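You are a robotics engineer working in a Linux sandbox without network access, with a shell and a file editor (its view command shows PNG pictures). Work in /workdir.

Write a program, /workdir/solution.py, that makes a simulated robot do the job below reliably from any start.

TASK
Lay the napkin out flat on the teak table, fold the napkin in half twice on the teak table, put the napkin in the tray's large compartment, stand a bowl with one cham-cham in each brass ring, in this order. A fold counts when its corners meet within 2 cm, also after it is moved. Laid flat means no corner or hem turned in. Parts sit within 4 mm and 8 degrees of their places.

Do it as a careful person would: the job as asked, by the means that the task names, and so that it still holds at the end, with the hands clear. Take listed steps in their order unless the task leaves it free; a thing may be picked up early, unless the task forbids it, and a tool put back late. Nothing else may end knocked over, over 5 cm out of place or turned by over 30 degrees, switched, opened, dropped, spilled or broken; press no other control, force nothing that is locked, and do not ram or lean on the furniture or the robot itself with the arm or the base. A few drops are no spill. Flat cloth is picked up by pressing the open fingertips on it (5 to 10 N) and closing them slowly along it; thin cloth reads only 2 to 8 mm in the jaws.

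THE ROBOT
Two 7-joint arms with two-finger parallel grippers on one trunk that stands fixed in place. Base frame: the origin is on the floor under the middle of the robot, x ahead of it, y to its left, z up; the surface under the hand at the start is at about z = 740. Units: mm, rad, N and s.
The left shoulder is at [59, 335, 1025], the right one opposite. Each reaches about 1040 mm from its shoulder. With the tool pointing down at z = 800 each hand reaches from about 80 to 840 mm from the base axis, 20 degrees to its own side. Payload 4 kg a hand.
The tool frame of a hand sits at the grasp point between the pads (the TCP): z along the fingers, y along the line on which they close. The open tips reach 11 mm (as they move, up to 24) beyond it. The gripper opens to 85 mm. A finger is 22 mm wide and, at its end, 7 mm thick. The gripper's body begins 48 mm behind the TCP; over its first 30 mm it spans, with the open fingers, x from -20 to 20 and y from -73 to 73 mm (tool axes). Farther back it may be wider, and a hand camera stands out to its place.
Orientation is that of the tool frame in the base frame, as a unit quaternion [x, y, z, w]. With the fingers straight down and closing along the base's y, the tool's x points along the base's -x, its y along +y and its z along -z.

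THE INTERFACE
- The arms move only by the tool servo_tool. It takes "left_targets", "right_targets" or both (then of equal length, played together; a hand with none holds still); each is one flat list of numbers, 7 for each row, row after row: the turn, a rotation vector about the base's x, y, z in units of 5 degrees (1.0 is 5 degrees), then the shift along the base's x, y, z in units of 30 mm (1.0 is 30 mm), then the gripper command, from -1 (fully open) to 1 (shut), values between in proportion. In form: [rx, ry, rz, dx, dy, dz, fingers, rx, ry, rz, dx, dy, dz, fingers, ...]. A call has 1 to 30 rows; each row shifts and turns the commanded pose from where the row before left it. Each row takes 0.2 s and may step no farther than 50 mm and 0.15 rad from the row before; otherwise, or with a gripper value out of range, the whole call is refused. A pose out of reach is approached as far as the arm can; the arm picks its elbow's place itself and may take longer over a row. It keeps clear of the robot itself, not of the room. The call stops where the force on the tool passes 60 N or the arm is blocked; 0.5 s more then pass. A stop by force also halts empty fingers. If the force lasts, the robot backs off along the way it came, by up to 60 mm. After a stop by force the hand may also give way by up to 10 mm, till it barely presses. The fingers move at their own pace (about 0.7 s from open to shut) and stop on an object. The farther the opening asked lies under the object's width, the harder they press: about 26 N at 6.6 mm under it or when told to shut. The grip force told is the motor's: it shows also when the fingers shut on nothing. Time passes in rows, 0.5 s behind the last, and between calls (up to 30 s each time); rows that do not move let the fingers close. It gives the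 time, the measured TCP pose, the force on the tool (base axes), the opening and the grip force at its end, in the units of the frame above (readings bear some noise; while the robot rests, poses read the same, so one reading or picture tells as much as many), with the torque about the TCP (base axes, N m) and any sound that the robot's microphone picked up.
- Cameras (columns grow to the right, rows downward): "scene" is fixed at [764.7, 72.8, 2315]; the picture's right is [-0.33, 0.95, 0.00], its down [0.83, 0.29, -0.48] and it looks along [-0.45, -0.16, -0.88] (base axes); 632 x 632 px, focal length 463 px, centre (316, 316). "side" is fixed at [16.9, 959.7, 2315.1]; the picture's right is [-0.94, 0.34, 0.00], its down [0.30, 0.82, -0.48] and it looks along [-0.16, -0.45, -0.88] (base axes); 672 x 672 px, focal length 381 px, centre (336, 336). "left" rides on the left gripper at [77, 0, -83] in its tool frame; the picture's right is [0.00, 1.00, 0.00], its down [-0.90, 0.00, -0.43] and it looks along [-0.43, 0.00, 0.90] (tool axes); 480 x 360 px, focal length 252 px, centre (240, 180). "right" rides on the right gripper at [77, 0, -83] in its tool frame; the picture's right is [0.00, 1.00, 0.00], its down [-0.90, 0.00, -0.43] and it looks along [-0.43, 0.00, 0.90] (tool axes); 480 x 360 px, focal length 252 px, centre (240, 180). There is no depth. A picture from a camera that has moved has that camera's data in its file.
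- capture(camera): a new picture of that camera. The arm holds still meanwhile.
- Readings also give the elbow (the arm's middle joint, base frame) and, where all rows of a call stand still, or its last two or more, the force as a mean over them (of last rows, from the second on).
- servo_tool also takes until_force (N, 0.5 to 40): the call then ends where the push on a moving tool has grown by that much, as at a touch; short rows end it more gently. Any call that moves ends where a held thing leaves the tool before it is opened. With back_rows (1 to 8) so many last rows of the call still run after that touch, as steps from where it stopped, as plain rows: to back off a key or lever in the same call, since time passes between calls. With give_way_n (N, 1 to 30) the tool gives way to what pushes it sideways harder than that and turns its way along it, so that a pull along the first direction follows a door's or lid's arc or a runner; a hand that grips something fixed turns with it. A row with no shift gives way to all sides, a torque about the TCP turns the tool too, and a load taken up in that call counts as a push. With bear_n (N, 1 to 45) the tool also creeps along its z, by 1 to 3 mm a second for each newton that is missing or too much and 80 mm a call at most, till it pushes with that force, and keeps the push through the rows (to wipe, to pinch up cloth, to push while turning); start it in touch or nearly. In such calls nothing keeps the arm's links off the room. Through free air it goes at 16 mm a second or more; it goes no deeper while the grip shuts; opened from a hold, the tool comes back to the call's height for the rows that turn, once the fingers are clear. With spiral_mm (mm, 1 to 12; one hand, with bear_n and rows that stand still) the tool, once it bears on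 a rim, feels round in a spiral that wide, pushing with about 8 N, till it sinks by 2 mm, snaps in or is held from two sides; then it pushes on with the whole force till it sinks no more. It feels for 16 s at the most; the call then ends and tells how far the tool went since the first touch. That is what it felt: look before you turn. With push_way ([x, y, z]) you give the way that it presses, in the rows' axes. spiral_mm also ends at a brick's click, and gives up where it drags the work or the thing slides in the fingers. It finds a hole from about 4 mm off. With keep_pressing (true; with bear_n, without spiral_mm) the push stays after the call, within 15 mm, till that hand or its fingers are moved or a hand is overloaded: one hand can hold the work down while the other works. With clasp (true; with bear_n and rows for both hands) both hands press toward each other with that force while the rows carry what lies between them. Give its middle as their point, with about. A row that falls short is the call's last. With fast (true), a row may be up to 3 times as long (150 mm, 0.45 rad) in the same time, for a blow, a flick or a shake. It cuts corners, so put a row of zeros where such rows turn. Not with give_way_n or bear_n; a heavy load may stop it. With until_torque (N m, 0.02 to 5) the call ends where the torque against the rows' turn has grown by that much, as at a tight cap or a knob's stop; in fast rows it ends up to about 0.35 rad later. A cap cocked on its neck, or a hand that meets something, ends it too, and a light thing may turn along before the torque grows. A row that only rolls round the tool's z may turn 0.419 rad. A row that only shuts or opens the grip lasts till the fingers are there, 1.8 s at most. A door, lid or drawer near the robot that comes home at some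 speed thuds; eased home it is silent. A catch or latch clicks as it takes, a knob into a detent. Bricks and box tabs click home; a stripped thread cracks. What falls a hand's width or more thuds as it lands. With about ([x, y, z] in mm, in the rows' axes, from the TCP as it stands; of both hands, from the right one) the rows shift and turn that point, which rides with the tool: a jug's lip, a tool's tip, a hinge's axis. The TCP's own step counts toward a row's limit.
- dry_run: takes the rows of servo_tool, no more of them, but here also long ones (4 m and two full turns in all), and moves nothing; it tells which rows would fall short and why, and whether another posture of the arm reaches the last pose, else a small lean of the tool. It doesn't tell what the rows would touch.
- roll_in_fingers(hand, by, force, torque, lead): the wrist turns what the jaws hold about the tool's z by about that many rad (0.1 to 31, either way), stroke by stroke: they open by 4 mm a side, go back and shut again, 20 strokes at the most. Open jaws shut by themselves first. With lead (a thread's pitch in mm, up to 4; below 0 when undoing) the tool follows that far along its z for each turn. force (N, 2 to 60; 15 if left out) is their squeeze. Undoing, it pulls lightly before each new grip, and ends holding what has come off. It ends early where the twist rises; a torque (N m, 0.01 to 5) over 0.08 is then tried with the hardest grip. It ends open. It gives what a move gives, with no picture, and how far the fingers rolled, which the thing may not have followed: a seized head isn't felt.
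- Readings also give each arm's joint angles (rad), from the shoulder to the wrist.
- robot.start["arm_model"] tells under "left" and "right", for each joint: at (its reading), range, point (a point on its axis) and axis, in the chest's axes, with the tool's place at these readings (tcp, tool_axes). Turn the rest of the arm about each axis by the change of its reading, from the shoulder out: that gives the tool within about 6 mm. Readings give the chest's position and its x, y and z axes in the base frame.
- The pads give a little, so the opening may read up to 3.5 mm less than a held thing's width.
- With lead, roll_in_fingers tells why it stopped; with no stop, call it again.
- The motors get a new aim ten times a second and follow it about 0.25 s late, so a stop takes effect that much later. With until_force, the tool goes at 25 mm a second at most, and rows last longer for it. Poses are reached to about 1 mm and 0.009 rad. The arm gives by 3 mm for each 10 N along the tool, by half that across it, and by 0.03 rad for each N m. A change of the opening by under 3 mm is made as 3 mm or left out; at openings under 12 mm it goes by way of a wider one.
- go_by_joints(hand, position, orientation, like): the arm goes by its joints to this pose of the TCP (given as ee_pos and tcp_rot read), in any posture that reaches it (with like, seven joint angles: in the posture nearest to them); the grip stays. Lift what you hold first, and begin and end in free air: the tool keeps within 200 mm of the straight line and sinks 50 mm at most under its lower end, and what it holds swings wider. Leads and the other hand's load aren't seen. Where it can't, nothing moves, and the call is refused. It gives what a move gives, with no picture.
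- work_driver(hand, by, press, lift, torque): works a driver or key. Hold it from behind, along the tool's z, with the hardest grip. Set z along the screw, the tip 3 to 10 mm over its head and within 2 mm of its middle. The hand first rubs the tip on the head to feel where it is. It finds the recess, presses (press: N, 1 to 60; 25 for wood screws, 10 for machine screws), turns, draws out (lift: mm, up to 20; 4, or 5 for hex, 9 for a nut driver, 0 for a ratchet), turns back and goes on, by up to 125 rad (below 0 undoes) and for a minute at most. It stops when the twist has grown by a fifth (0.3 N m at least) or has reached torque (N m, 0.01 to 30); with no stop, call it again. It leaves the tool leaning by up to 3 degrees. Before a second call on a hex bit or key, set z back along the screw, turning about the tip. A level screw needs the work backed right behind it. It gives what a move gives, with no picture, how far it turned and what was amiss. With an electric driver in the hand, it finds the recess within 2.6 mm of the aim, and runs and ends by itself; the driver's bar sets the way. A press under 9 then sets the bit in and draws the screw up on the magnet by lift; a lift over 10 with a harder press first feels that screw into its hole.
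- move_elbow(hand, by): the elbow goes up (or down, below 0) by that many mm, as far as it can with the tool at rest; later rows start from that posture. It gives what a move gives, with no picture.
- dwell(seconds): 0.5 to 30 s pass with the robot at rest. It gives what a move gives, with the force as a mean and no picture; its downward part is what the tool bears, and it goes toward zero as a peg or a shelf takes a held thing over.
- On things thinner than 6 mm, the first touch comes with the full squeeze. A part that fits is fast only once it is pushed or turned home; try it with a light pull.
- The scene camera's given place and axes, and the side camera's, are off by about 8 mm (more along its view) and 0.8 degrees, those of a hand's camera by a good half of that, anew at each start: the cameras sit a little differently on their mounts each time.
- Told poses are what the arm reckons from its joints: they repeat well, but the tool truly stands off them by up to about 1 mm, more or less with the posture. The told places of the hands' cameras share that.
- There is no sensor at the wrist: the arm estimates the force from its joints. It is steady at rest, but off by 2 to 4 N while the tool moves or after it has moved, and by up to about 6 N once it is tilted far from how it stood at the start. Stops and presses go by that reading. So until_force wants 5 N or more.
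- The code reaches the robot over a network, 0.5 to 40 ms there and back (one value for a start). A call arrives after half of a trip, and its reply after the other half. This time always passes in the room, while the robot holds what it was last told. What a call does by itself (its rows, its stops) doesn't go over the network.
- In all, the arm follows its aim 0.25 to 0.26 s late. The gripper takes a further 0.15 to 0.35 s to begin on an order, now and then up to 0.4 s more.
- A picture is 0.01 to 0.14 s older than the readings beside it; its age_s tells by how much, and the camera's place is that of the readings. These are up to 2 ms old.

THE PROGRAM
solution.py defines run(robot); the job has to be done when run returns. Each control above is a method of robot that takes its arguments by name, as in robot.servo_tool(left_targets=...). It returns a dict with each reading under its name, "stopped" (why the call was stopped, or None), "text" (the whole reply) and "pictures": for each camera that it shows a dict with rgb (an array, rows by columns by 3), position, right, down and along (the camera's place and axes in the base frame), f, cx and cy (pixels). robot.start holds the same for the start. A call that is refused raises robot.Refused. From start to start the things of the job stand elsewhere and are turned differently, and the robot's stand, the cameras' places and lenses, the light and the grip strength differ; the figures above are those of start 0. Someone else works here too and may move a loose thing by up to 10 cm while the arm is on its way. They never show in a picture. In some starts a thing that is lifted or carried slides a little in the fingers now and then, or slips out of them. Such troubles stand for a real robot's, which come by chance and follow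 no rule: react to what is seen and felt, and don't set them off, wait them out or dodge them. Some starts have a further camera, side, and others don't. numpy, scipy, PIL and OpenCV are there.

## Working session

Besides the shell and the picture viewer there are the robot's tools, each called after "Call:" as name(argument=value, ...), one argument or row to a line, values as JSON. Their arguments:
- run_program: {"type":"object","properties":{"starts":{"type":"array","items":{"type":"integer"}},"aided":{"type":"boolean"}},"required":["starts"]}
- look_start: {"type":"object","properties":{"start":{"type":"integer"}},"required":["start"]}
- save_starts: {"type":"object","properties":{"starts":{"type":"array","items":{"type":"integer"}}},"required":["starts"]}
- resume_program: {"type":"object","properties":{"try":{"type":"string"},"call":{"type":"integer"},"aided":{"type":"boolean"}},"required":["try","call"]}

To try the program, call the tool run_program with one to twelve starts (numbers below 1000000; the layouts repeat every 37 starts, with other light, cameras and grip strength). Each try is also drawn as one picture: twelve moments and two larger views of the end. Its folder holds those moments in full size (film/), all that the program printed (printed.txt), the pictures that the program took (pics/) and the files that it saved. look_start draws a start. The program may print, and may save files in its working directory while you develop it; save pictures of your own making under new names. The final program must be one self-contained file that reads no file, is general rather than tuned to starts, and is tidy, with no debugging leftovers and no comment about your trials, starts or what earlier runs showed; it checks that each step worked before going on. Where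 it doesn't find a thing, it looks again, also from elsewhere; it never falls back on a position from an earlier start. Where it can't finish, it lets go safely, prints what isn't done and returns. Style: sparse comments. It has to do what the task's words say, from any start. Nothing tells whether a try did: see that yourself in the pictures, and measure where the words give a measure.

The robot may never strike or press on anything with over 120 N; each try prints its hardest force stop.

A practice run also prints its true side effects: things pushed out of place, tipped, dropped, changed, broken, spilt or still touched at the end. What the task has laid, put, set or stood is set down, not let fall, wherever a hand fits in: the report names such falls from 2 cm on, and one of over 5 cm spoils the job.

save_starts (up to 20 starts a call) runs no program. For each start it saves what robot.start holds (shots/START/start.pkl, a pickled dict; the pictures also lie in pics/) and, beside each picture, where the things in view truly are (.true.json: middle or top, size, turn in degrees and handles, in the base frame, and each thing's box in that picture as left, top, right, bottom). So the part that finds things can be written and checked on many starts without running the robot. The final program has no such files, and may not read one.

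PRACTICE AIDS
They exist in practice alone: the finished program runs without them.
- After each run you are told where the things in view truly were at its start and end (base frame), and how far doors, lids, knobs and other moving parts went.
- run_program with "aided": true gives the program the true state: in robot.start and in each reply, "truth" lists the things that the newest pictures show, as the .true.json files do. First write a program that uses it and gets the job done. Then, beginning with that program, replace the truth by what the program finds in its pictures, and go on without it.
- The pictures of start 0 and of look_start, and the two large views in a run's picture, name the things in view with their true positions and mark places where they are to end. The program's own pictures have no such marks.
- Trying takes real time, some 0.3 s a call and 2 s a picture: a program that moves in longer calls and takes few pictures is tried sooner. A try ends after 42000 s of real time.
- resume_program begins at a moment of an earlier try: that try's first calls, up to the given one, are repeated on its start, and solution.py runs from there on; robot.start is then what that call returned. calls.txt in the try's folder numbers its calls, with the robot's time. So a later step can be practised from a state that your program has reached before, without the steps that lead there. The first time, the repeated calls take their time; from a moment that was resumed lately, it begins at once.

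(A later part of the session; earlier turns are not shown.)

```bash
cd /workdir; cat dev/p1.py
```

```text
"""Lay out and fold the napkin, put it in the tray, and serve two bowls of cham-cham."""
import contextlib
import itertools

import cv2
import numpy as np
from scipy import ndimage
from scipy.optimize import minimize
from scipy.spatial.transform import Rotation

TABLE, TABLE_SIZE = 740.0, np.array([580.0, 955.0])
NAPKIN, FIRST_STRIPE = 310.0, 31.0
TRAY_FLOOR, TRAY_RIM, TRAY_SIZE = TABLE + 4, TABLE + 18, (310.0, 210.0)
RING_TOP, RING_INNER, RING_OUTER = TABLE + 8, 36.0, 41.0
BOWL_RADIUS, BOWL_HEIGHT = 37.5, 28.0
PLATE_RADIUS, PLATE_RIM, PLATE_FLOOR = 70.0, TABLE + 16, TABLE + 5
SWEET_LENGTH, SWEET_WIDTH, SWEET_HEIGHT = 46.0, 24.0, 20.0

HANDS = ('left', 'right')
SIDE = {'left': 1, 'right': -1}
OTHER = {'left': 'right', 'right': 'left'}
SHOULDER = {hand: np.array([59.0, 335.0 * side, 1025.0]) for hand, side in SIDE.items()}
CAMERA_AT = np.array([77.0, 0.0, -83.0])
CAMERA_AXES = np.array([[0, 1, 0], [-0.9027, 0, -0.4302], [-0.4302, 0, 0.9027]])
UPPER_ARM, FOREARM, WRIST = 420.8, 314.4, 309.5
DOWN = Rotation.from_quat([0, 1, 0, 0])
OPEN = 85.0
CLEAR, CARRY = TABLE + 100, 38.0
CLOTH, LANE = TABLE + 1.4, 355.0
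FINGER, PINCH, PRESS = 22.0, 46.0, 7.5
HANGING, HALF_HANGING, PLEAT = 256.0, 136.0, 76.0
TRIES = 4


class Trouble(Exception):
    """A step did not work out."""


def norm(v):
    return float(np.linalg.norm(v))


def unit(v):
    return np.asarray(v, float) / (norm(v) + 1e-9)


def heading(v):
    return float(np.degrees(np.arctan2(v[1], v[0])))


def way(degrees):
    return np.array([np.cos(np.radians(degrees)), np.sin(np.radians(degrees))])


def wrapped(degrees):
    return (degrees + 180) % 360 - 180


def left_of(v):
    return np.array([-v[1], v[0]])


# ---------------------------------------------------------------- pictures

def mount_offset(picture):
    """Shift (mm) and roll (rad) of a hand camera on its mount, from the edges of the open pads."""
    edges = [((11, 44, 6), (11, 44, -23.5), (0, 1, 0), 2), ((11, 49.2, -2), (11, 49.2, -23.5), (0, -1, 0), 2),
             ((11, 45, -25.5), (11, 48.2, -25.5), (0, 0, 1), 2), ((11, 43, 8.7), (11, 44, 8.7), (0, 0, 1), 0),
             ((-11, 42.5, 4), (-11, 42.5, -20), (-1, 0, 0), 0), ((7, 42.5, 11.8), (-6, 42.5, 11.8), (0, 0, 1), 0)]
    pairs, channels = [], []
    for (start, end, brighter, channel), side in itertools.product(edges, (1, -1)):
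        line = np.linspace(start, end, 8)
        pairs.append(np.stack([line + 0.5 * np.array(brighter), line - 0.5 * np.array(brighter)]) * (1, side, 1))
        channels += [channel] * 8
    points = (np.concatenate(pairs, 1) - CAMERA_AT) @ CAMERA_AXES.T
    root = np.sqrt(picture['rgb'].astype(np.float32))

    def contrast(image, guesses, enough):
        seen = points - guesses[:, None, None, :3]
        u, v = np.moveaxis(seen[..., :2] / seen[..., 2:] * picture['f'], -1, 0)
        roll = guesses[:, 3, None, None] / 200
        where = [picture['cy'] - 0.5 + v + roll * u, picture['cx'] - 0.5 + u - roll * v, np.broadcast_to(channels, u.shape)]
        level = ndimage.map_coordinates(image, where, order=1)
        return np.tanh((level[:, 0] - level[:, 1]) / enough).mean(1)

    grid = np.mgrid[-11:12, -11:12, -18:19:2, 0:1].reshape(4, -1).T.astype(float)
    likely = -0.004 * ((grid[:, :3] / (3, 3, 6)) ** 2).sum(1)
    best = grid[np.argmax(contrast(cv2.GaussianBlur(root, (0, 0), 1.5), grid, 0.5) + likely)]
    fine = cv2.GaussianBlur(root, (0, 0), 0.8)
    best = minimize(lambda guess: -contrast(fine, guess[None], 20)[0], best, method='Nelder-Mead',
                    options={'initial_simplex': np.vstack([best, best + np.eye(4)]), 'xatol': 0.03, 'fatol': 5e-5}).x
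    return best[:3] - (0, 0, 1), best[3] / 200


class Shot:
    """A picture from a hand camera, with the mount's offset taken out."""

    def __init__(self, picture, offset, past_fingers=False):
        axes = np.array([picture['right'], picture['down'], picture['along']], float)
        self.rgb = picture['rgb'].astype(np.float32)
        self.centre = np.array(picture['position']) + offset[0] @ axes
        self.axes = Rotation.from_rotvec([0, 0, offset[1]]).as_matrix() @ axes
        self.f, self.cx, self.cy = picture['f'], picture['cx'], picture['cy']
        self.past_fingers = past_fingers

    def sample(self, points):
        """The colours at these points, and which of them are in view and clear of the open fingers."""
        seen = (points - self.centre) @ self.axes.T
        u, v = np.moveaxis(seen[..., :2] / np.maximum(seen[..., 2:], 1) * self.f, -1, 0)
        inside = (abs(u) < self.cx - 2) & (abs(v) < self.cy - 2)
        clear = (v < 25 + 0.5 * np.maximum(abs(u) - 135, 0)) | ((abs(u) < 64) & (v < 130)) | self.past_fingers
        colours = cv2.remap(self.rgb, (u + self.cx - 0.5).astype(np.float32), (v + self.cy - 0.5).astype(np.float32),
                            cv2.INTER_CUBIC)
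        return np.maximum(colours, 0), inside & clear


class Plan:
    """The level z seen from straight above, put together from shots. Rows run along x, columns along y."""

    def __init__(self, shots, z, centre, half, scale):
        size = np.broadcast_to(2 * np.asarray(half) / scale, 2).astype(int)
        self.shots, self.scale, self.origin = shots, scale, np.asarray(centre[:2], float) - half
        self.xy = self.origin + scale * np.moveaxis(np.mgrid[:size[0], :size[1]], 0, -1)
        points = np.dstack([self.xy, np.full(size, z)])
        self.rgb, best = np.zeros((*size, 3), np.float32), np.zeros(size)
        for shot in shots:
            colours, clear = shot.sample(points)
            shared = clear & (best > 0)
            pale = shared & np.all([rgb.min(-1) > 0.5 * rgb.max(-1) + 10 for rgb in (colours, self.rgb)], 0)
            shared = pale if pale.sum() * scale ** 2 > 6000 else shared
            if shared.sum() > 500:
                colours *= np.median((self.rgb[shared] + 4) / (colours[shared] + 4), 0)
            steepness = clear * (shot.centre[2] - z) / np.linalg.norm(points - shot.centre, axis=-1)
            self.rgb[steepness > best] = colours[steepness > best]
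            best = np.maximum(best, steepness)
        self.seen = best > 0
        level = np.log(self.blur(self.rgb, 1.0) + 4)
        self.red, self.yellow, self.light = level[..., 0] - level[..., 1], level[..., 1] - level[..., 2], level[..., 1]
        self.woody = np.minimum(self.red, self.yellow)
        self.teal = self.seen & (self.red < -0.3)
        self.cream = np.clip((self.yellow - self.red) / 0.2, 0, 1.2) * (self.red < 0.36) * ~self.teal
        self.brass = self.seen * np.clip((self.yellow - np.maximum(self.red, 0) - 0.1) / 0.3, 0, 1)

    def blur(self, image, mm):
        return cv2.GaussianBlur(image.astype(np.float32), (0, 0), mm / self.scale)

    def disc(self, mm):
        width = 2 * max(1, round(mm / self.scale)) + 1
        return cv2.getStructuringElement(cv2.MORPH_ELLIPSE, (width, width))

    def shape(self, mask, operation, mm):
        return cv2.morphologyEx(mask.astype(np.uint8), operation, self.disc(mm)) > 0

    def within(self, centre, radius):
        return np.linalg.norm(self.xy - centre, axis=-1) < radius

    def at(self, image, points):
        index = (np.asarray(points) - self.origin) / self.scale
        return ndimage.map_coordinates(image.astype(np.float32), np.moveaxis(index, -1, 0), order=1)

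    def peaks(self, score, least, apart):
        found, score = [], score.copy()
        while score.max() > least:
            index = np.unravel_index(np.argmax(score), score.shape)
            found.append(self.xy[index])
            score[self.within(self.xy[index], apart)] = least
        return found

    def ovals(self, length, width, headings=(0,), fill=None):
        """For each heading and centre, how well an oval with these half axes runs along edges and encloses the fill."""
        root = self.blur(np.sqrt(self.rgb), max(0.8, 0.7 * self.scale))
        gx, gy = (np.gradient(root, axis=axis) for axis in (0, 1))
        gain = self.shape(self.seen, cv2.MORPH_ERODE, 3 * self.scale) / ((gx ** 2 + gy ** 2).sum(-1) + 0.25)
        edges = ((gx + 1j * gy) ** 2).sum(-1) * gain
        reach = int(length / self.scale) + 6
        grid = self.scale * np.moveaxis(np.mgrid[-reach:reach + 1, -reach:reach + 1], 0, -1)
        scores = []
        for along in map(way, headings):
            level = np.linalg.norm(grid @ np.array([along / length, left_of(along) / width]).T, axis=-1)
            normal = np.gradient(level, axis=0) + 1j * np.gradient(level, axis=1) + 1e-9
            outside = (level - 1) / abs(normal)
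            band = np.exp(-0.5 * outside ** 2)
            turn = band * (normal / abs(normal)) ** 2 / band.sum()
            scores.append(correlate(edges.real, turn.real) + correlate(edges.imag, turn.imag))
            if fill is not None:
                inner, outer = outside < 0, (outside > 0) & (outside < 5)
                scores[-1] += correlate(fill, inner / inner.sum() - outer / outer.sum())
        return np.array(scores)

    def stripe(self, point, across):
        """The middle of the napkin's stripe that runs past a point, or the point itself where none shows."""
        offsets = np.arange(-28, 28, 0.25)
        band = point + offsets[:, None, None] * across + np.outer(np.arange(-9, 10), left_of(across))
        profile = np.median(self.at(self.red - self.yellow, band), 1)
        profile = (ndimage.gaussian_filter1d(profile, 10) - ndimage.gaussian_filter1d(profile, 32)) * (abs(offsets) < 20)
        return point + offsets[np.argmax(profile)] * across * (profile.max() > 0.015)

    def edge(self, point, inward, within=16):
        """Where the wood gives way to the napkin on a line through a point."""
        offsets = np.arange(-within - 8, within + 8, 0.25)
        band = point + offsets[:, None, None] * inward + np.outer(np.arange(-7, 8), left_of(inward))
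        pale = self.light / 2 - self.red / 2 - self.yellow
        rise = ndimage.gaussian_filter1d(np.median(self.at(pale, band), 1), 5, order=1)
        rise *= (abs(offsets) < within) & ndimage.binary_erosion(self.at(self.seen, band).min(1) > 0.99, iterations=16)
        return point + offsets[np.argmax(rise)] * inward * (rise.max() > 0.004)

    def share(self, mask, radius):
        """For each centre, the share of a disc that the mask covers."""
        return correlate(mask & self.seen, self.disc(radius) / self.disc(radius).sum())


def correlate(image, kernel):
    return cv2.filter2D(image.astype(np.float32), -1, kernel, borderType=cv2.BORDER_CONSTANT)


def largest(mask, weight=None):
    labels, count = ndimage.label(mask)
    if not count:
        return mask
    return labels == 1 + np.argmax(ndimage.sum(mask if weight is None else weight, labels, range(1, count + 1)))


def find_table(plan):
    """Lower and upper corner of the teak top: the box of its size that holds the most light wood."""
    wood = plan.seen & (plan.woody > 0.2)
    if wood.sum() * plan.scale ** 2 < 40000:
        return None
    wood &= plan.light > np.percentile(plan.light[wood], 70) - 0.65
    wood &= plan.woody > 0.5 * np.median(plan.woody[wood])
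    score = ndimage.uniform_filter(wood - 0.3 * plan.seen, np.round(TABLE_SIZE / plan.scale).astype(int), mode='constant')
    return plan.xy[score > score.max() - 0.001].mean(0) + np.outer((-0.5, 0.5), TABLE_SIZE)


def find_tray(plan, allowed):
    """Lower and upper corner of the tray's rim. Its floor may be white with glare, so the walls have to do."""
    walls = plan.shape(plan.seen & allowed & (plan.red < -0.25), cv2.MORPH_OPEN, 1.5)
    tray = walls & largest(plan.shape(walls, cv2.MORPH_DILATE, 9))
    if not tray.any() or abs(np.ptp(plan.xy[tray], axis=0) - TRAY_SIZE).max() > 18:
        return None
    return np.array([plan.xy[tray].min(0), plan.xy[tray].max(0)])


def find_rings(plan):
    reach = int((RING_OUTER + 6) / plan.scale)
    radius = plan.scale * np.hypot(*np.mgrid[-reach:reach + 1, -reach:reach + 1])
    ring = (radius > RING_INNER) & (radius < RING_OUTER)
    around = (abs(radius - RING_INNER + 3) < 2) | (abs(radius - RING_OUTER - 3) < 2)
    score = correlate(plan.blur(plan.brass, 0.8), ring / ring.sum() - around / around.sum())
    return plan.peaks(score, 0.25, 2 * RING_OUTER)


def find_dishes(plan, radius, allowed=True):
    """Centres of round grey or white dishes, the clearest first. An empty ring in glare is none."""
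    grey = plan.share((plan.red < 0.3) & ~plan.teal & (plan.light > 3), radius - 4)
    around = plan.share(plan.brass > 0.5, 45) - 0.44 * plan.share(plan.brass > 0.5, 30)
    wood, sweet = plan.share(plan.red > 0.3, radius + 25), plan.share(plan.cream > 0.5, 18)
    return [centre for centre in plan.peaks(plan.ovals(radius, radius)[0] * (grey > 0.4) * allowed, 0.4, 1.7 * radius)
            if plan.at(grey, [centre]) > 0.6 and plan.at((around < 0.1) | (wood > 0.3) | (sweet > 0.3), [centre])]


def find_sweets(plan, allowed=True):
    """Centre and heading of each cham-cham, the clearest first."""
    headings = np.arange(0, 180, 6)
    scores = plan.ovals(SWEET_LENGTH / 2, SWEET_WIDTH / 2, headings, plan.cream)
    best = scores.max(0) * (plan.share(plan.cream > 0.4, 8) > 0.7) * allowed
    return [(centre, headings[np.argmax([plan.at(score, [centre])[0] for score in scores])])
            for centre in plan.peaks(best, 0.85, SWEET_WIDTH - 2)]


class Corner:
    """A tip of the napkin's outline: its place, the ways its two edges leave it, and how like a true corner it is."""

    def __init__(self, index, place, ahead, back):
        self.index, self.place, self.ahead, self.back = index, place, ahead, back
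        self.inward = unit(left_of(ahead) - left_of(back))
        self.angle = float(np.degrees(np.arccos(np.clip(ahead @ back, -1, 1))))
        self.square = self.pattern = 0.0

    @property
    def clean(self):
        return self.square > 0.7 and self.pattern > 0.64

    @property
    def likeness(self):
        return self.square + max(self.pattern, 0)


class Cloth:
    """The napkin as it lies in a plan."""

    def __init__(self, plan, allowed):
        self.plan = plan
        pale = plan.seen & allowed & (plan.red > -0.2) & (plan.light > 2.6)
        pink = plan.red - plan.yellow
        stripes = pale & (pink > 0.03) & (plan.woody < 0.35)
        weight = pale & (plan.red > -0.05) & (pink > -0.3)
        pink = np.maximum(pink - plan.blur(pink * weight, 9) / (plan.blur(weight, 9) + 1e-3), 0) * weight
        stripes &= plan.blur(pink, 1.3) > 0.09
        core = largest(plan.shape(pale & (plan.woody < 0.3), cv2.MORPH_OPEN, 4), stripes)
        if (core & stripes).sum() * plan.scale ** 2 < 300:
            raise Trouble('the napkin is not in view')
        around = plan.shape(stripes & core, cv2.MORPH_DILATE, 5)
        white = np.median(plan.woody[around])
        self.mask = self.grow(around & (plan.woody < white + 0.07) & (plan.red > white - 0.1), ~pale, white)
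        self.pink = plan.blur(np.minimum(pink, 0.14) * self.mask, 1.5)
        self.area = self.mask.sum() * plan.scale ** 2
        self.centre = plan.xy[self.mask].mean(0)
        self.whole = not (plan.shape(self.mask, cv2.MORPH_DILATE, 4) & ~np.pad(plan.seen[1:-1, 1:-1], 1)).any()
        self.outline = self.trace()
        self.corners = self.find_corners()

    def grow(self, seeds, barred, white):
        """Floods from the stripes and from plain wood and tray, so that glare beside the cloth is left out."""
        plan = self.plan
        plain = (plan.woody > white + 0.23) | (plan.red < white - 0.2)
        markers = np.where(barred | plan.shape(plain, cv2.MORPH_ERODE, 2), 1, 2 * seeds)
        relief = np.dstack([250 * plan.woody + 60, 70 * np.log(plan.blur(plan.rgb[..., 2], 1) + 4) - 150, 0 * plan.woody])
        flooded = cv2.watershed(np.clip(relief, 0, 255).astype(np.uint8), markers.astype(np.int32))
        mask = plan.blur(np.select([flooded == 2, flooded < 0], [1, 0.5]), 1.2) > 0.5
        return ndimage.binary_fill_holes(largest(plan.shape(mask, cv2.MORPH_OPEN, 2), seeds))

    def trace(self):
        """The outline, counterclockwise, a point for each millimetre."""
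        contour = max(cv2.findContours(self.mask.astype(np.uint8), cv2.RETR_EXTERNAL, cv2.CHAIN_APPROX_NONE)[0], key=len)
        points = self.plan.origin + self.plan.scale * contour[:, 0, ::-1]
        if cv2.contourArea(points.astype(np.float32), oriented=True) < 0:
            points = points[::-1]
        points = ndimage.gaussian_filter1d(points, 1.0, axis=0, mode='wrap')
        run = np.r_[0, np.cumsum(np.linalg.norm(np.diff(points, axis=0), axis=1))]
        return np.column_stack([np.interp(np.arange(0, run[-1]), run, column) for column in points.T])

    def find_corners(self):
        outline = self.outline
        ahead, back = np.roll(outline, -14, 0) - outline, np.roll(outline, 14, 0) - outline
        inner = np.degrees(np.arctan2(back[:, 1], back[:, 0]) - np.arctan2(ahead[:, 1], ahead[:, 0])) % 360
        tips = list(np.flatnonzero((inner < 140) & (inner == ndimage.minimum_filter1d(inner, 25, mode='wrap'))))
        for farthest in np.argmax(outline @ way(np.arange(45, 360, 90)), 0):
            if all(norm(outline[farthest] - outline[tip]) > 40 for tip in tips):
                tips.append(farthest)
        corners = []
        for index in tips:
            arms = [np.take(outline, index + sign * np.arange(5, 26), 0, mode='wrap') for sign in (1, -1)]
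            ways = [unit(arm[10:].mean(0) - arm[:11].mean(0)) for arm in arms]
            normals = np.array([left_of(w) for w in ways])
            place = np.linalg.lstsq(normals, [n @ arm.mean(0) for n, arm in zip(normals, arms)], rcond=None)[0]
            corner = Corner(index, place if norm(place - outline[index]) < 7 else outline[index], *ways)
            self.judge(corner)
            corners.append(corner)
        return corners

    def judge(self, corner):
        """Compares the outline with a right angle, and the stripes with those of a true corner."""
        sides = np.array([way(heading(corner.inward) + turn) for turn in (-45, 45)])
        grid = np.moveaxis(np.mgrid[-13:28:2, -13:28:2], 0, -1)
        cloth, quadrant = self.plan.at(self.mask, corner.place + grid @ sides), (grid > 0).all(-1)
        weight = np.exp(-np.linalg.norm(grid, axis=-1) / 15)
        corner.square = 1 - (weight * abs(cloth - quadrant)).sum() / (weight * quadrant).sum()
        sides = np.array([way(heading(corner.inward) + turn * np.clip(corner.angle, 76, 104)) for turn in (-0.5, 0.5)])
        grid = np.moveaxis(np.mgrid[4:52:2, 4:52:2], 0, -1)
        seen = (self.plan.at(self.pink, corner.place + grid @ sides) + 1e-6 * grid[..., 0]).ravel()
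        corner.pattern = max(np.corrcoef(seen, np.exp(-0.5 * ((grid - stripes) / 4) ** 2).sum(-1).ravel())[0, 1]
                             for stripes in itertools.product(FIRST_STRIPE + np.array([-4, -1, 2, 5]), repeat=2))

    def quadrangle(self):
        """The corners near right, far right, far left and near left, by lines fitted to the sides."""
        box = cv2.boxPoints(cv2.minAreaRect(self.outline.astype(np.float32)))
        if cv2.contourArea(box, oriented=True) < 0:
            box = box[::-1]
        box = np.roll(box, -np.argmax((np.roll(box, -1, 0) - box)[:, 0] / np.linalg.norm(np.roll(box, -1, 0) - box, axis=1)), 0)
        sides = np.roll(box, -1, 0) - box
        gaps = np.array([(self.outline - start) @ left_of(unit(side)) for start, side in zip(box, sides)])
        lines = []
        for k in range(4):
            points = self.outline[np.argmin(gaps, 0) == k]
            line = cv2.fitLine(points.astype(np.float32), cv2.DIST_HUBER, 0, 0.01, 0.01).ravel()
            lines.append((left_of(line[:2]), left_of(line[:2]) @ line[2:]))
        return np.array([np.linalg.lstsq([lines[k - 1][0], lines[k][0]], [lines[k - 1][1], lines[k][1]], rcond=None)[0]
                         for k in range(4)])

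    def measures(self, short, long, spare):
        """Whether the napkin fills a rectangle of this size and stands out by no more than so much."""
        sides = np.sort(cv2.minAreaRect(self.outline.astype(np.float32))[1]) - (short, long)
        return self.whole and sides.min() > -10 and sides.max() < spare and self.area > 0.92 * short * long

    def length(self):
        return 2 * cv2.minEnclosingCircle(self.outline.astype(np.float32))[1]

    def halved(self):
        return self.measures(NAPKIN / 2, NAPKIN + 5, 21)

    def quartered(self):
        return self.measures(NAPKIN / 2, NAPKIN / 2, 30)

    def square(self, roughly):
        """For the twice folded napkin: its corners from its old centre along the second crease and on, and its axes from there."""
        corners = self.quadrangle()
        corners = corners[np.argmax(corners @ roughly.T @ [(-1, 1, 1, -1), (-1, -1, 1, 1)], 0)]
        crease = unit(corners[1:3].sum(0) - corners[::3].sum(0))
        return corners, np.array([crease, np.sign(np.linalg.det(roughly)) * left_of(crease)])

    def shortfall(self, roughly):
        """How far the layers below stand out beyond the top layer's free corner, which its crossing stripes give away."""
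        corners, axes = self.square(roughly)
        crossings = corners[2] + np.moveaxis(np.mgrid[-66:-12, -72:-12], 0, -1).reshape(-1, 2) @ axes
        guesses = []
        for turn in range(-15, 10, 3):
            ways = np.array([way(turn), way(turn + 90)]) @ axes
            arms = [self.plan.at(self.pink, crossings[:, None] + np.outer(np.arange(-50, 24, 2), w)).mean(1) for w in ways]
            score = arms[0] * arms[1]
            guesses.append((score.max(), *(crossings[np.argmax(score)] + FIRST_STRIPE * ways.sum(0))))
        beyond = (self.outline - max(guesses)[1:]) @ axes.T
        return np.array([np.max(beyond[abs(beyond[:, 1 - k]) < 28, k], initial=0) for k in (0, 1)])

    def tips(self):
        return [min(self.corners, key=lambda tip: norm(tip.place - corner)) for corner in self.quadrangle()]

    def shear(self):
        """How much longer the diagonal from the near right corner is than the other."""
        places = [tip.place for tip in self.tips()]
        return norm(places[0] - places[2]) - norm(places[1] - places[3])

    def skew(self):
        corners = self.quadrangle()
        return heading(corners[1:3].sum(0) - corners[::3].sum(0))

    def tucked(self):
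        """The side on which a far corner of the spread napkin is turned in, if any."""
        gaps = [np.linalg.norm(self.outline - corner, axis=1).min() for corner in self.quadrangle()[1:3]]
        if self.area > 0.98 * NAPKIN ** 2 and 11 < max(gaps) < 30:
            return 'right' if gaps[0] > gaps[1] else 'left'

    def lies_flat(self):
        tips = self.tips()
        sides = np.array([norm(tips[k].place - tips[k - 1].place) for k in range(4)])
        return (self.whole and self.area > 0.98 * NAPKIN ** 2 and abs(sides - NAPKIN - 1).max() < 15
                and abs(self.shear()) < 26 and all(tip.square > 0.68 and tip.pattern > 0.55 for tip in tips))
```

```bash
cd /workdir; sed -n 278,332p dev/p4.py; cat dev/p2.py
```

```text
        stroke = [turned[-1].at(rim + (0, ahead), HANGING - lower, step=20) for ahead, lower in ((-115, -14), (-40, 20), (50, 70), (200, 70))]
        return [*swing, *stroke, *(hold.at(self.middle, NAPKIN + 10, step=22) for hold in (*turned[::-1], hold))]

    def spread(self, grips, turn, near=1, tucked=None):
        """Hangs the napkin up by two tips and lays it out. Turned, it lies with a side hem toward the robot."""
        self.pinch_corners(grips)
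        left, right = (self.arms.pose[hand][:2] for hand in HANDS)
        half, self.scene.napkin = np.clip(norm(left - right) / 2 - 6, 72, 93), self.middle
        self.arms.move(by_corners(half).at((0.35 * (left + right)[0] + 0.3 * self.middle[0], self.lane), 150),
                       by_corners(half).at(self.middle, NAPKIN + 20, step=36))
        hold = self.stretch(half, self.middle, NAPKIN + 20)
        if tucked:
            with contextlib.suppress(Trouble):
                self.arms.move(*self.scraping(hold, tucked))
        ways = [(hold, side, -near * way(side), brush) for side in (turn, -turn) for brush in (170, 130, 90, 60)
                if brush <= {0: 170, -90: 130, 90: 90}[near * side]]
        self.arms.move(*first_possible(self.spreading, ways))

    def toss(self, cloth):
        """Takes the napkin by its best tip and draws it out, so that it lies in a new way."""
        options = []
        for tip, hand in itertools.product(cloth.corners, HANDS):
            for yaw in yaws(hand, tip.place, heading(tip.inward) + 225 * SIDE[hand], 360):
                with contextlib.suppress(Trouble):
                    options.append((abs(abs(yaw) - 180) / 900 - tip.likeness - tip.pattern, {hand: self.corner_grip(hand, tip, yaw)}))
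        options = [grips for _, grips in sorted(options, key=lambda option: option[0])]
        for hand, yaw in itertools.product(HANDS, (180, 90)):
            with contextlib.suppress(Trouble):
                options.append({hand: self.grip(hand, cloth.centre, yaw * SIDE[hand], PINCH)})
        if not options:
            raise Trouble('the napkin offers no place to pinch')
        grips = options[self.misses % len(options)]
        self.pinch_corners(grips)
        self.draw_out(*grips)

    def draw_out(self, hand):
        """Drags the napkin aslant by one tip, so that a hem from it trails toward the other hand."""
        hold, ahead = by_corners(0, [hand]), way(180 - 38 * SIDE[hand])
        end = np.array([self.front + 40, self.lane + 105 * SIDE[hand]])
        self.scene.napkin = self.middle + (50, 0)
        self.arms.move({OTHER[hand]: aside(OTHER[hand]), hand: leaned(hand, changed(self.arms.pose[hand], z=CLOTH + 250))})
        self.arms.move(*first_possible(hold.laying, [(end, ahead, hanging, 60, 4) for hanging in (330, 250, 170)]), *hold.releasing(end, ahead, 10))

    def let_go(self):
        """Lays down cloth that is still held up."""
        arms = self.arms
        hands = [hand for hand, p in arms.pose.items() if p[6] < 1 and arms.width(hand) > 0.6 and p[2] > CLOTH + 40]
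        if len(hands) == 1:
            self.draw_out(*hands)
        elif hands:
            self.scene.napkin = self.middle
            hold = Hold(arms.pose)
            arms.move(hold.at(self.middle + (80, 0), arms.pose['left'][2] - CLOTH), hold.at(self.middle - (100, 0), 14))

    def open_up(self, cloth):


# ---------------------------------------------------------------- arms

def pose(xy, z, yaw, width, lean=(0, 0)):
    """Place of the fingertips, turn about the vertical, lean of the fingers toward x and y (degrees), and opening."""
    return np.array([xy[0], xy[1], z, yaw, lean[0], lean[1], width], float)


def changed(p, shift=(0, 0), z=None, width=None):
    return pose(p[:2] + shift, p[2] if z is None else z, p[3], p[6] if width is None else width, p[4:6])


def tool_frame(p):
    turn = Rotation.from_rotvec(np.radians([p[5], -p[4], 0])) * Rotation.from_euler('z', p[3], degrees=True) * DOWN
    beyond = np.sqrt(57 ** 2 - (p[6] / 2 - 6.3) ** 2) - 32.7
    return p[:3] - beyond * turn.apply([0, 0, 1]), turn


def posture(hand, p):
    """Joint angles for a pose with the elbow up, or None where the pose is out of easy reach."""
    tcp, turn = tool_frame(p)
    fingers = turn.apply([0, 0, 1])
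    wrist = tcp - WRIST * fingers - SHOULDER[hand]
    span = norm(wrist)
    if not 265 < span < 716:
        return None
    upper = np.arccos(wrist[2] / span) - np.arccos((UPPER_ARM ** 2 + span ** 2 - FOREARM ** 2) / (2 * UPPER_ARM * span))
    elbow = np.arccos((span ** 2 - UPPER_ARM ** 2 - FOREARM ** 2) / (2 * UPPER_ARM * FOREARM))
    bend = np.arccos(np.clip(np.append(np.sin(upper + elbow) * unit(wrist[:2]), np.cos(upper + elbow)) @ fingers, -1, 1))
    if bend > np.radians(107):
        return None
    swing, roll = SIDE[hand] * np.radians([heading(wrist), p[3] - heading(wrist)])
    return np.array([-swing, upper, 0, elbow, 0, bend, np.pi - roll])


def reaches(hand, p):
    return posture(hand, p) is not None


def leaned(hand, p, along=None, most=66):
    """The pose with the least extra lean that brings it into reach."""
    along = unit(p[:2] - SHOULDER[hand][:2]) if along is None else along
    for lean in sorted(range(-most, most + 1, 2), key=abs):
        tried = pose(p, p[2], p[3], p[6], p[4:6] + lean * along)
        if reaches(hand, tried):
            return tried
    raise Trouble(f'a place is out of the {hand} hand\'s reach')


def yaws(hand, xy, yaw, period):
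    """All turns of that kind that the wrist can take at this place."""
    outward = heading(np.asarray(xy[:2]) - SHOULDER[hand][:2])
    return [turn for turn in yaw % period + np.arange(-720, 720, period) if 12 < SIDE[hand] * (turn - outward) < 348]


def nearest(values, to):
    return min(values, key=lambda value: norm(value - to))


def view(hand, at, distance, yaw):
    """An open hand whose camera has this point in the clear part of its picture, as steeply as the arm allows."""
    outward = unit(at[:2] - SHOULDER[hand][:2])
    for lean in sorted(range(-30, 67, 3), key=abs):
        p = pose((0, 0), 0, yaw, OPEN, lean * outward - 10 * way(yaw))
        tcp, turn = tool_frame(p)
        p[:3] = at - turn.apply(CAMERA_AT + distance * np.array([-0.174, 0, 0.985])) - tcp
        if reaches(hand, p):
            return p
    raise Trouble(f'the {hand} camera cannot get a place into view')


def aside(hand):
    return leaned(hand, pose((300, 620 * SIDE[hand]), 1030, 100 * SIDE[hand], OPEN))


def foremost(p):
    """How far ahead the hand's camera, fingers or wrist come."""
    tcp, turn = tool_frame(p)
    return tcp[0] + max(turn.apply([CAMERA_AT, (0, 45, 0), (0, -45, 0), (0, 0, -150), (0, 0, -WRIST)])[:, 0] + (32, 20, 20, 55, 55))


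def gap_between(first, second):
    """Room between two upright hands, each taken as discs for its wrist, camera and knuckles."""
    radii = np.array([54, 42, 25, 25])
    discs = [p[:2] + np.array([(0, 0), -77 * way(p[3]), 38 * way(p[3] + 90), 38 * way(p[3] - 90)]) for p in (first, second)]
    return (np.linalg.norm(discs[0][:, None] - discs[1], axis=-1) - radii - radii[:, None]).min()


class Arms:
    """Both arms, moved through poses. A leg maps hands to poses; it may also give a step (mm) and a least count of rows."""

    def __init__(self, robot):
        self.robot, self.reading = robot, dict(robot.start)
        self.offsets = {hand: mount_offset(robot.start['pictures'][hand]) for hand in HANDS}
        self.pose = {hand: self.measured(hand, OPEN) for hand in HANDS}
        self.drift, self.wall = {}, np.inf

    def measured(self, hand, width):
        turn, tcp = Rotation.from_quat(self.reading[hand + '_tcp_rot']), np.array(self.reading[hand + '_ee_pos'])
        fingers = turn.apply([0, 0, 1])
        p = pose((0, 0), 0, 0, width, np.degrees(np.arccos(np.clip(-fingers[2], -1, 1))) * unit(fingers[:2]))
        origin, unturned = tool_frame(p)
        yaw = np.degrees((turn * unturned.inv()).as_rotvec() @ -fingers)
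        rough = heading(tcp - WRIST * fingers - SHOULDER[hand])
        rough += SIDE[hand] * (180 - np.degrees(self.reading[hand + '_joint angles'][6]))
        p[:4] = *(tcp - origin), yaw + 360 * round((rough - yaw) / 360)
        return p

    def width(self, hand):
        return self.reading[hand + '_grip_width']

    def force(self, hand):
        return np.array(self.reading[hand + '_ft_force'])

    def look(self, hand, past_fingers=False):
        return Shot(self.robot.capture(camera=hand)['pictures'][hand], self.offsets[hand], past_fingers)

    def move(self, *legs, rest=0):
        hands = [hand for hand in HANDS if any(hand in leg for leg in legs)]
        path = [{hand: self.pose[hand] for hand in hands}]
        for leg in legs:
            start = path[-1]
            change = {hand: leg.get(hand, start[hand]) - start[hand] for hand in hands}
            shift = max(norm(tool_frame(start[hand] + change[hand])[0] - tool_frame(start[hand])[0]) for hand in hands)
            turn = max(abs(change[hand][3]) + norm(change[hand][4:6]) for hand in hands)
            count = int(np.ceil(max(leg.get('rows', 1), shift / leg.get('step', 43), turn / 8.4)))
            path += [{hand: start[hand] + change[hand] * (k + 1) / count for hand in hands} for k in range(count)]
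        if any(foremost(p) > max(self.wall, foremost(path[0][hand])) for poses in path for hand, p in poses.items()):
            raise Trouble('a hand would come too near the wall')
        path += path[-1:] * rest
        for first in range(0, len(path) - 1, 30):
            self.play(path[first:first + 31])
        self.drift.update({hand: 0.7 * (self.reading[hand + '_ee_pos'] - tool_frame(p)[0]).clip(-5, 5)
                           for hand, p in path[-1].items() if rest and p[2] > CLOTH + 20})

    def play(self, path):
        rows = {}
        for hand in path[0]:
            frames = [tool_frame(poses[hand]) for poses in path]
            frames[0] = frames[0][0] + self.drift.pop(hand, 0), frames[0][1]
            rows[hand + '_targets'] = [
                float(value) for (here, turn), (there, new_turn), poses in zip(frames, frames[1:], path[1:])
                for value in (*(new_turn * turn.inv()).as_rotvec(degrees=True) / 5, *(there - here) / 30,
                              np.clip(1 - 2 * poses[hand][6] / OPEN, -1, 1))]
        self.follow(path[-1], self.robot.servo_tool, **rows)

    def follow(self, targets, control, **arguments):
        try:
            self.reading.update(control(**arguments))
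        except self.robot.Refused as refusal:
            raise Trouble(f'a move was refused: {refusal}') from None
        short = any(norm(tool_frame(p)[0] - self.reading[hand + '_ee_pos']) > 12 for hand, p in targets.items())
        if short or self.reading['stopped'] or 'out of reach' in self.reading['text']:
            self.pose.update({hand: self.measured(hand, p[6]) for hand, p in targets.items()})
            raise Trouble(self.reading['stopped'] or 'a hand fell short')
        self.pose.update(targets)

    def route(self, start, targets):
        """Legs along straight lines, leaning where the way leaves easy reach."""
        count = 1 + int(max(norm(p[:3] - start[hand][:3]) for hand, p in targets.items()) / 130)
        return [{hand: leaned(hand, start[hand] + (p - start[hand]) * (k + 1) / count) for hand, p in targets.items()}
                for k in range(count)]

    def travel(self, targets):
        """Takes empty hands over all that is on the table. A hand with no target steps aside."""
        targets = {hand: targets.get(hand, aside(hand)) for hand in HANDS}

        def high(poses):
            return {hand: leaned(hand, changed(p, z=max(p[2], CLEAR))) for hand, p in poses.items()}

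        if min(p[2] for p in self.pose.values()) < CLEAR - 1:
            self.move(high(self.pose))
        above = high(targets)
        try:
            self.move(*self.route(self.pose, above), rest=1)
            astray = [hand for hand in HANDS if abs(self.reading[hand + '_joint angles'][2]) > 1.5]
        except Trouble:
            astray = sorted(HANDS, key=lambda hand: SIDE[hand] * (self.pose[hand][1] - above[hand][1]))
        for hand in astray:
            tcp, turn = tool_frame(above[hand])
            self.drift.pop(hand, None)
            self.follow({hand: above[hand]}, self.robot.go_by_joints, hand=hand, position=tcp.tolist(),
                        orientation=turn.as_quat().tolist(), like=posture(hand, above[hand]).tolist())
        if astray or min(p[2] for p in targets.values()) < CLEAR:
            self.move(targets, rest=2)
```

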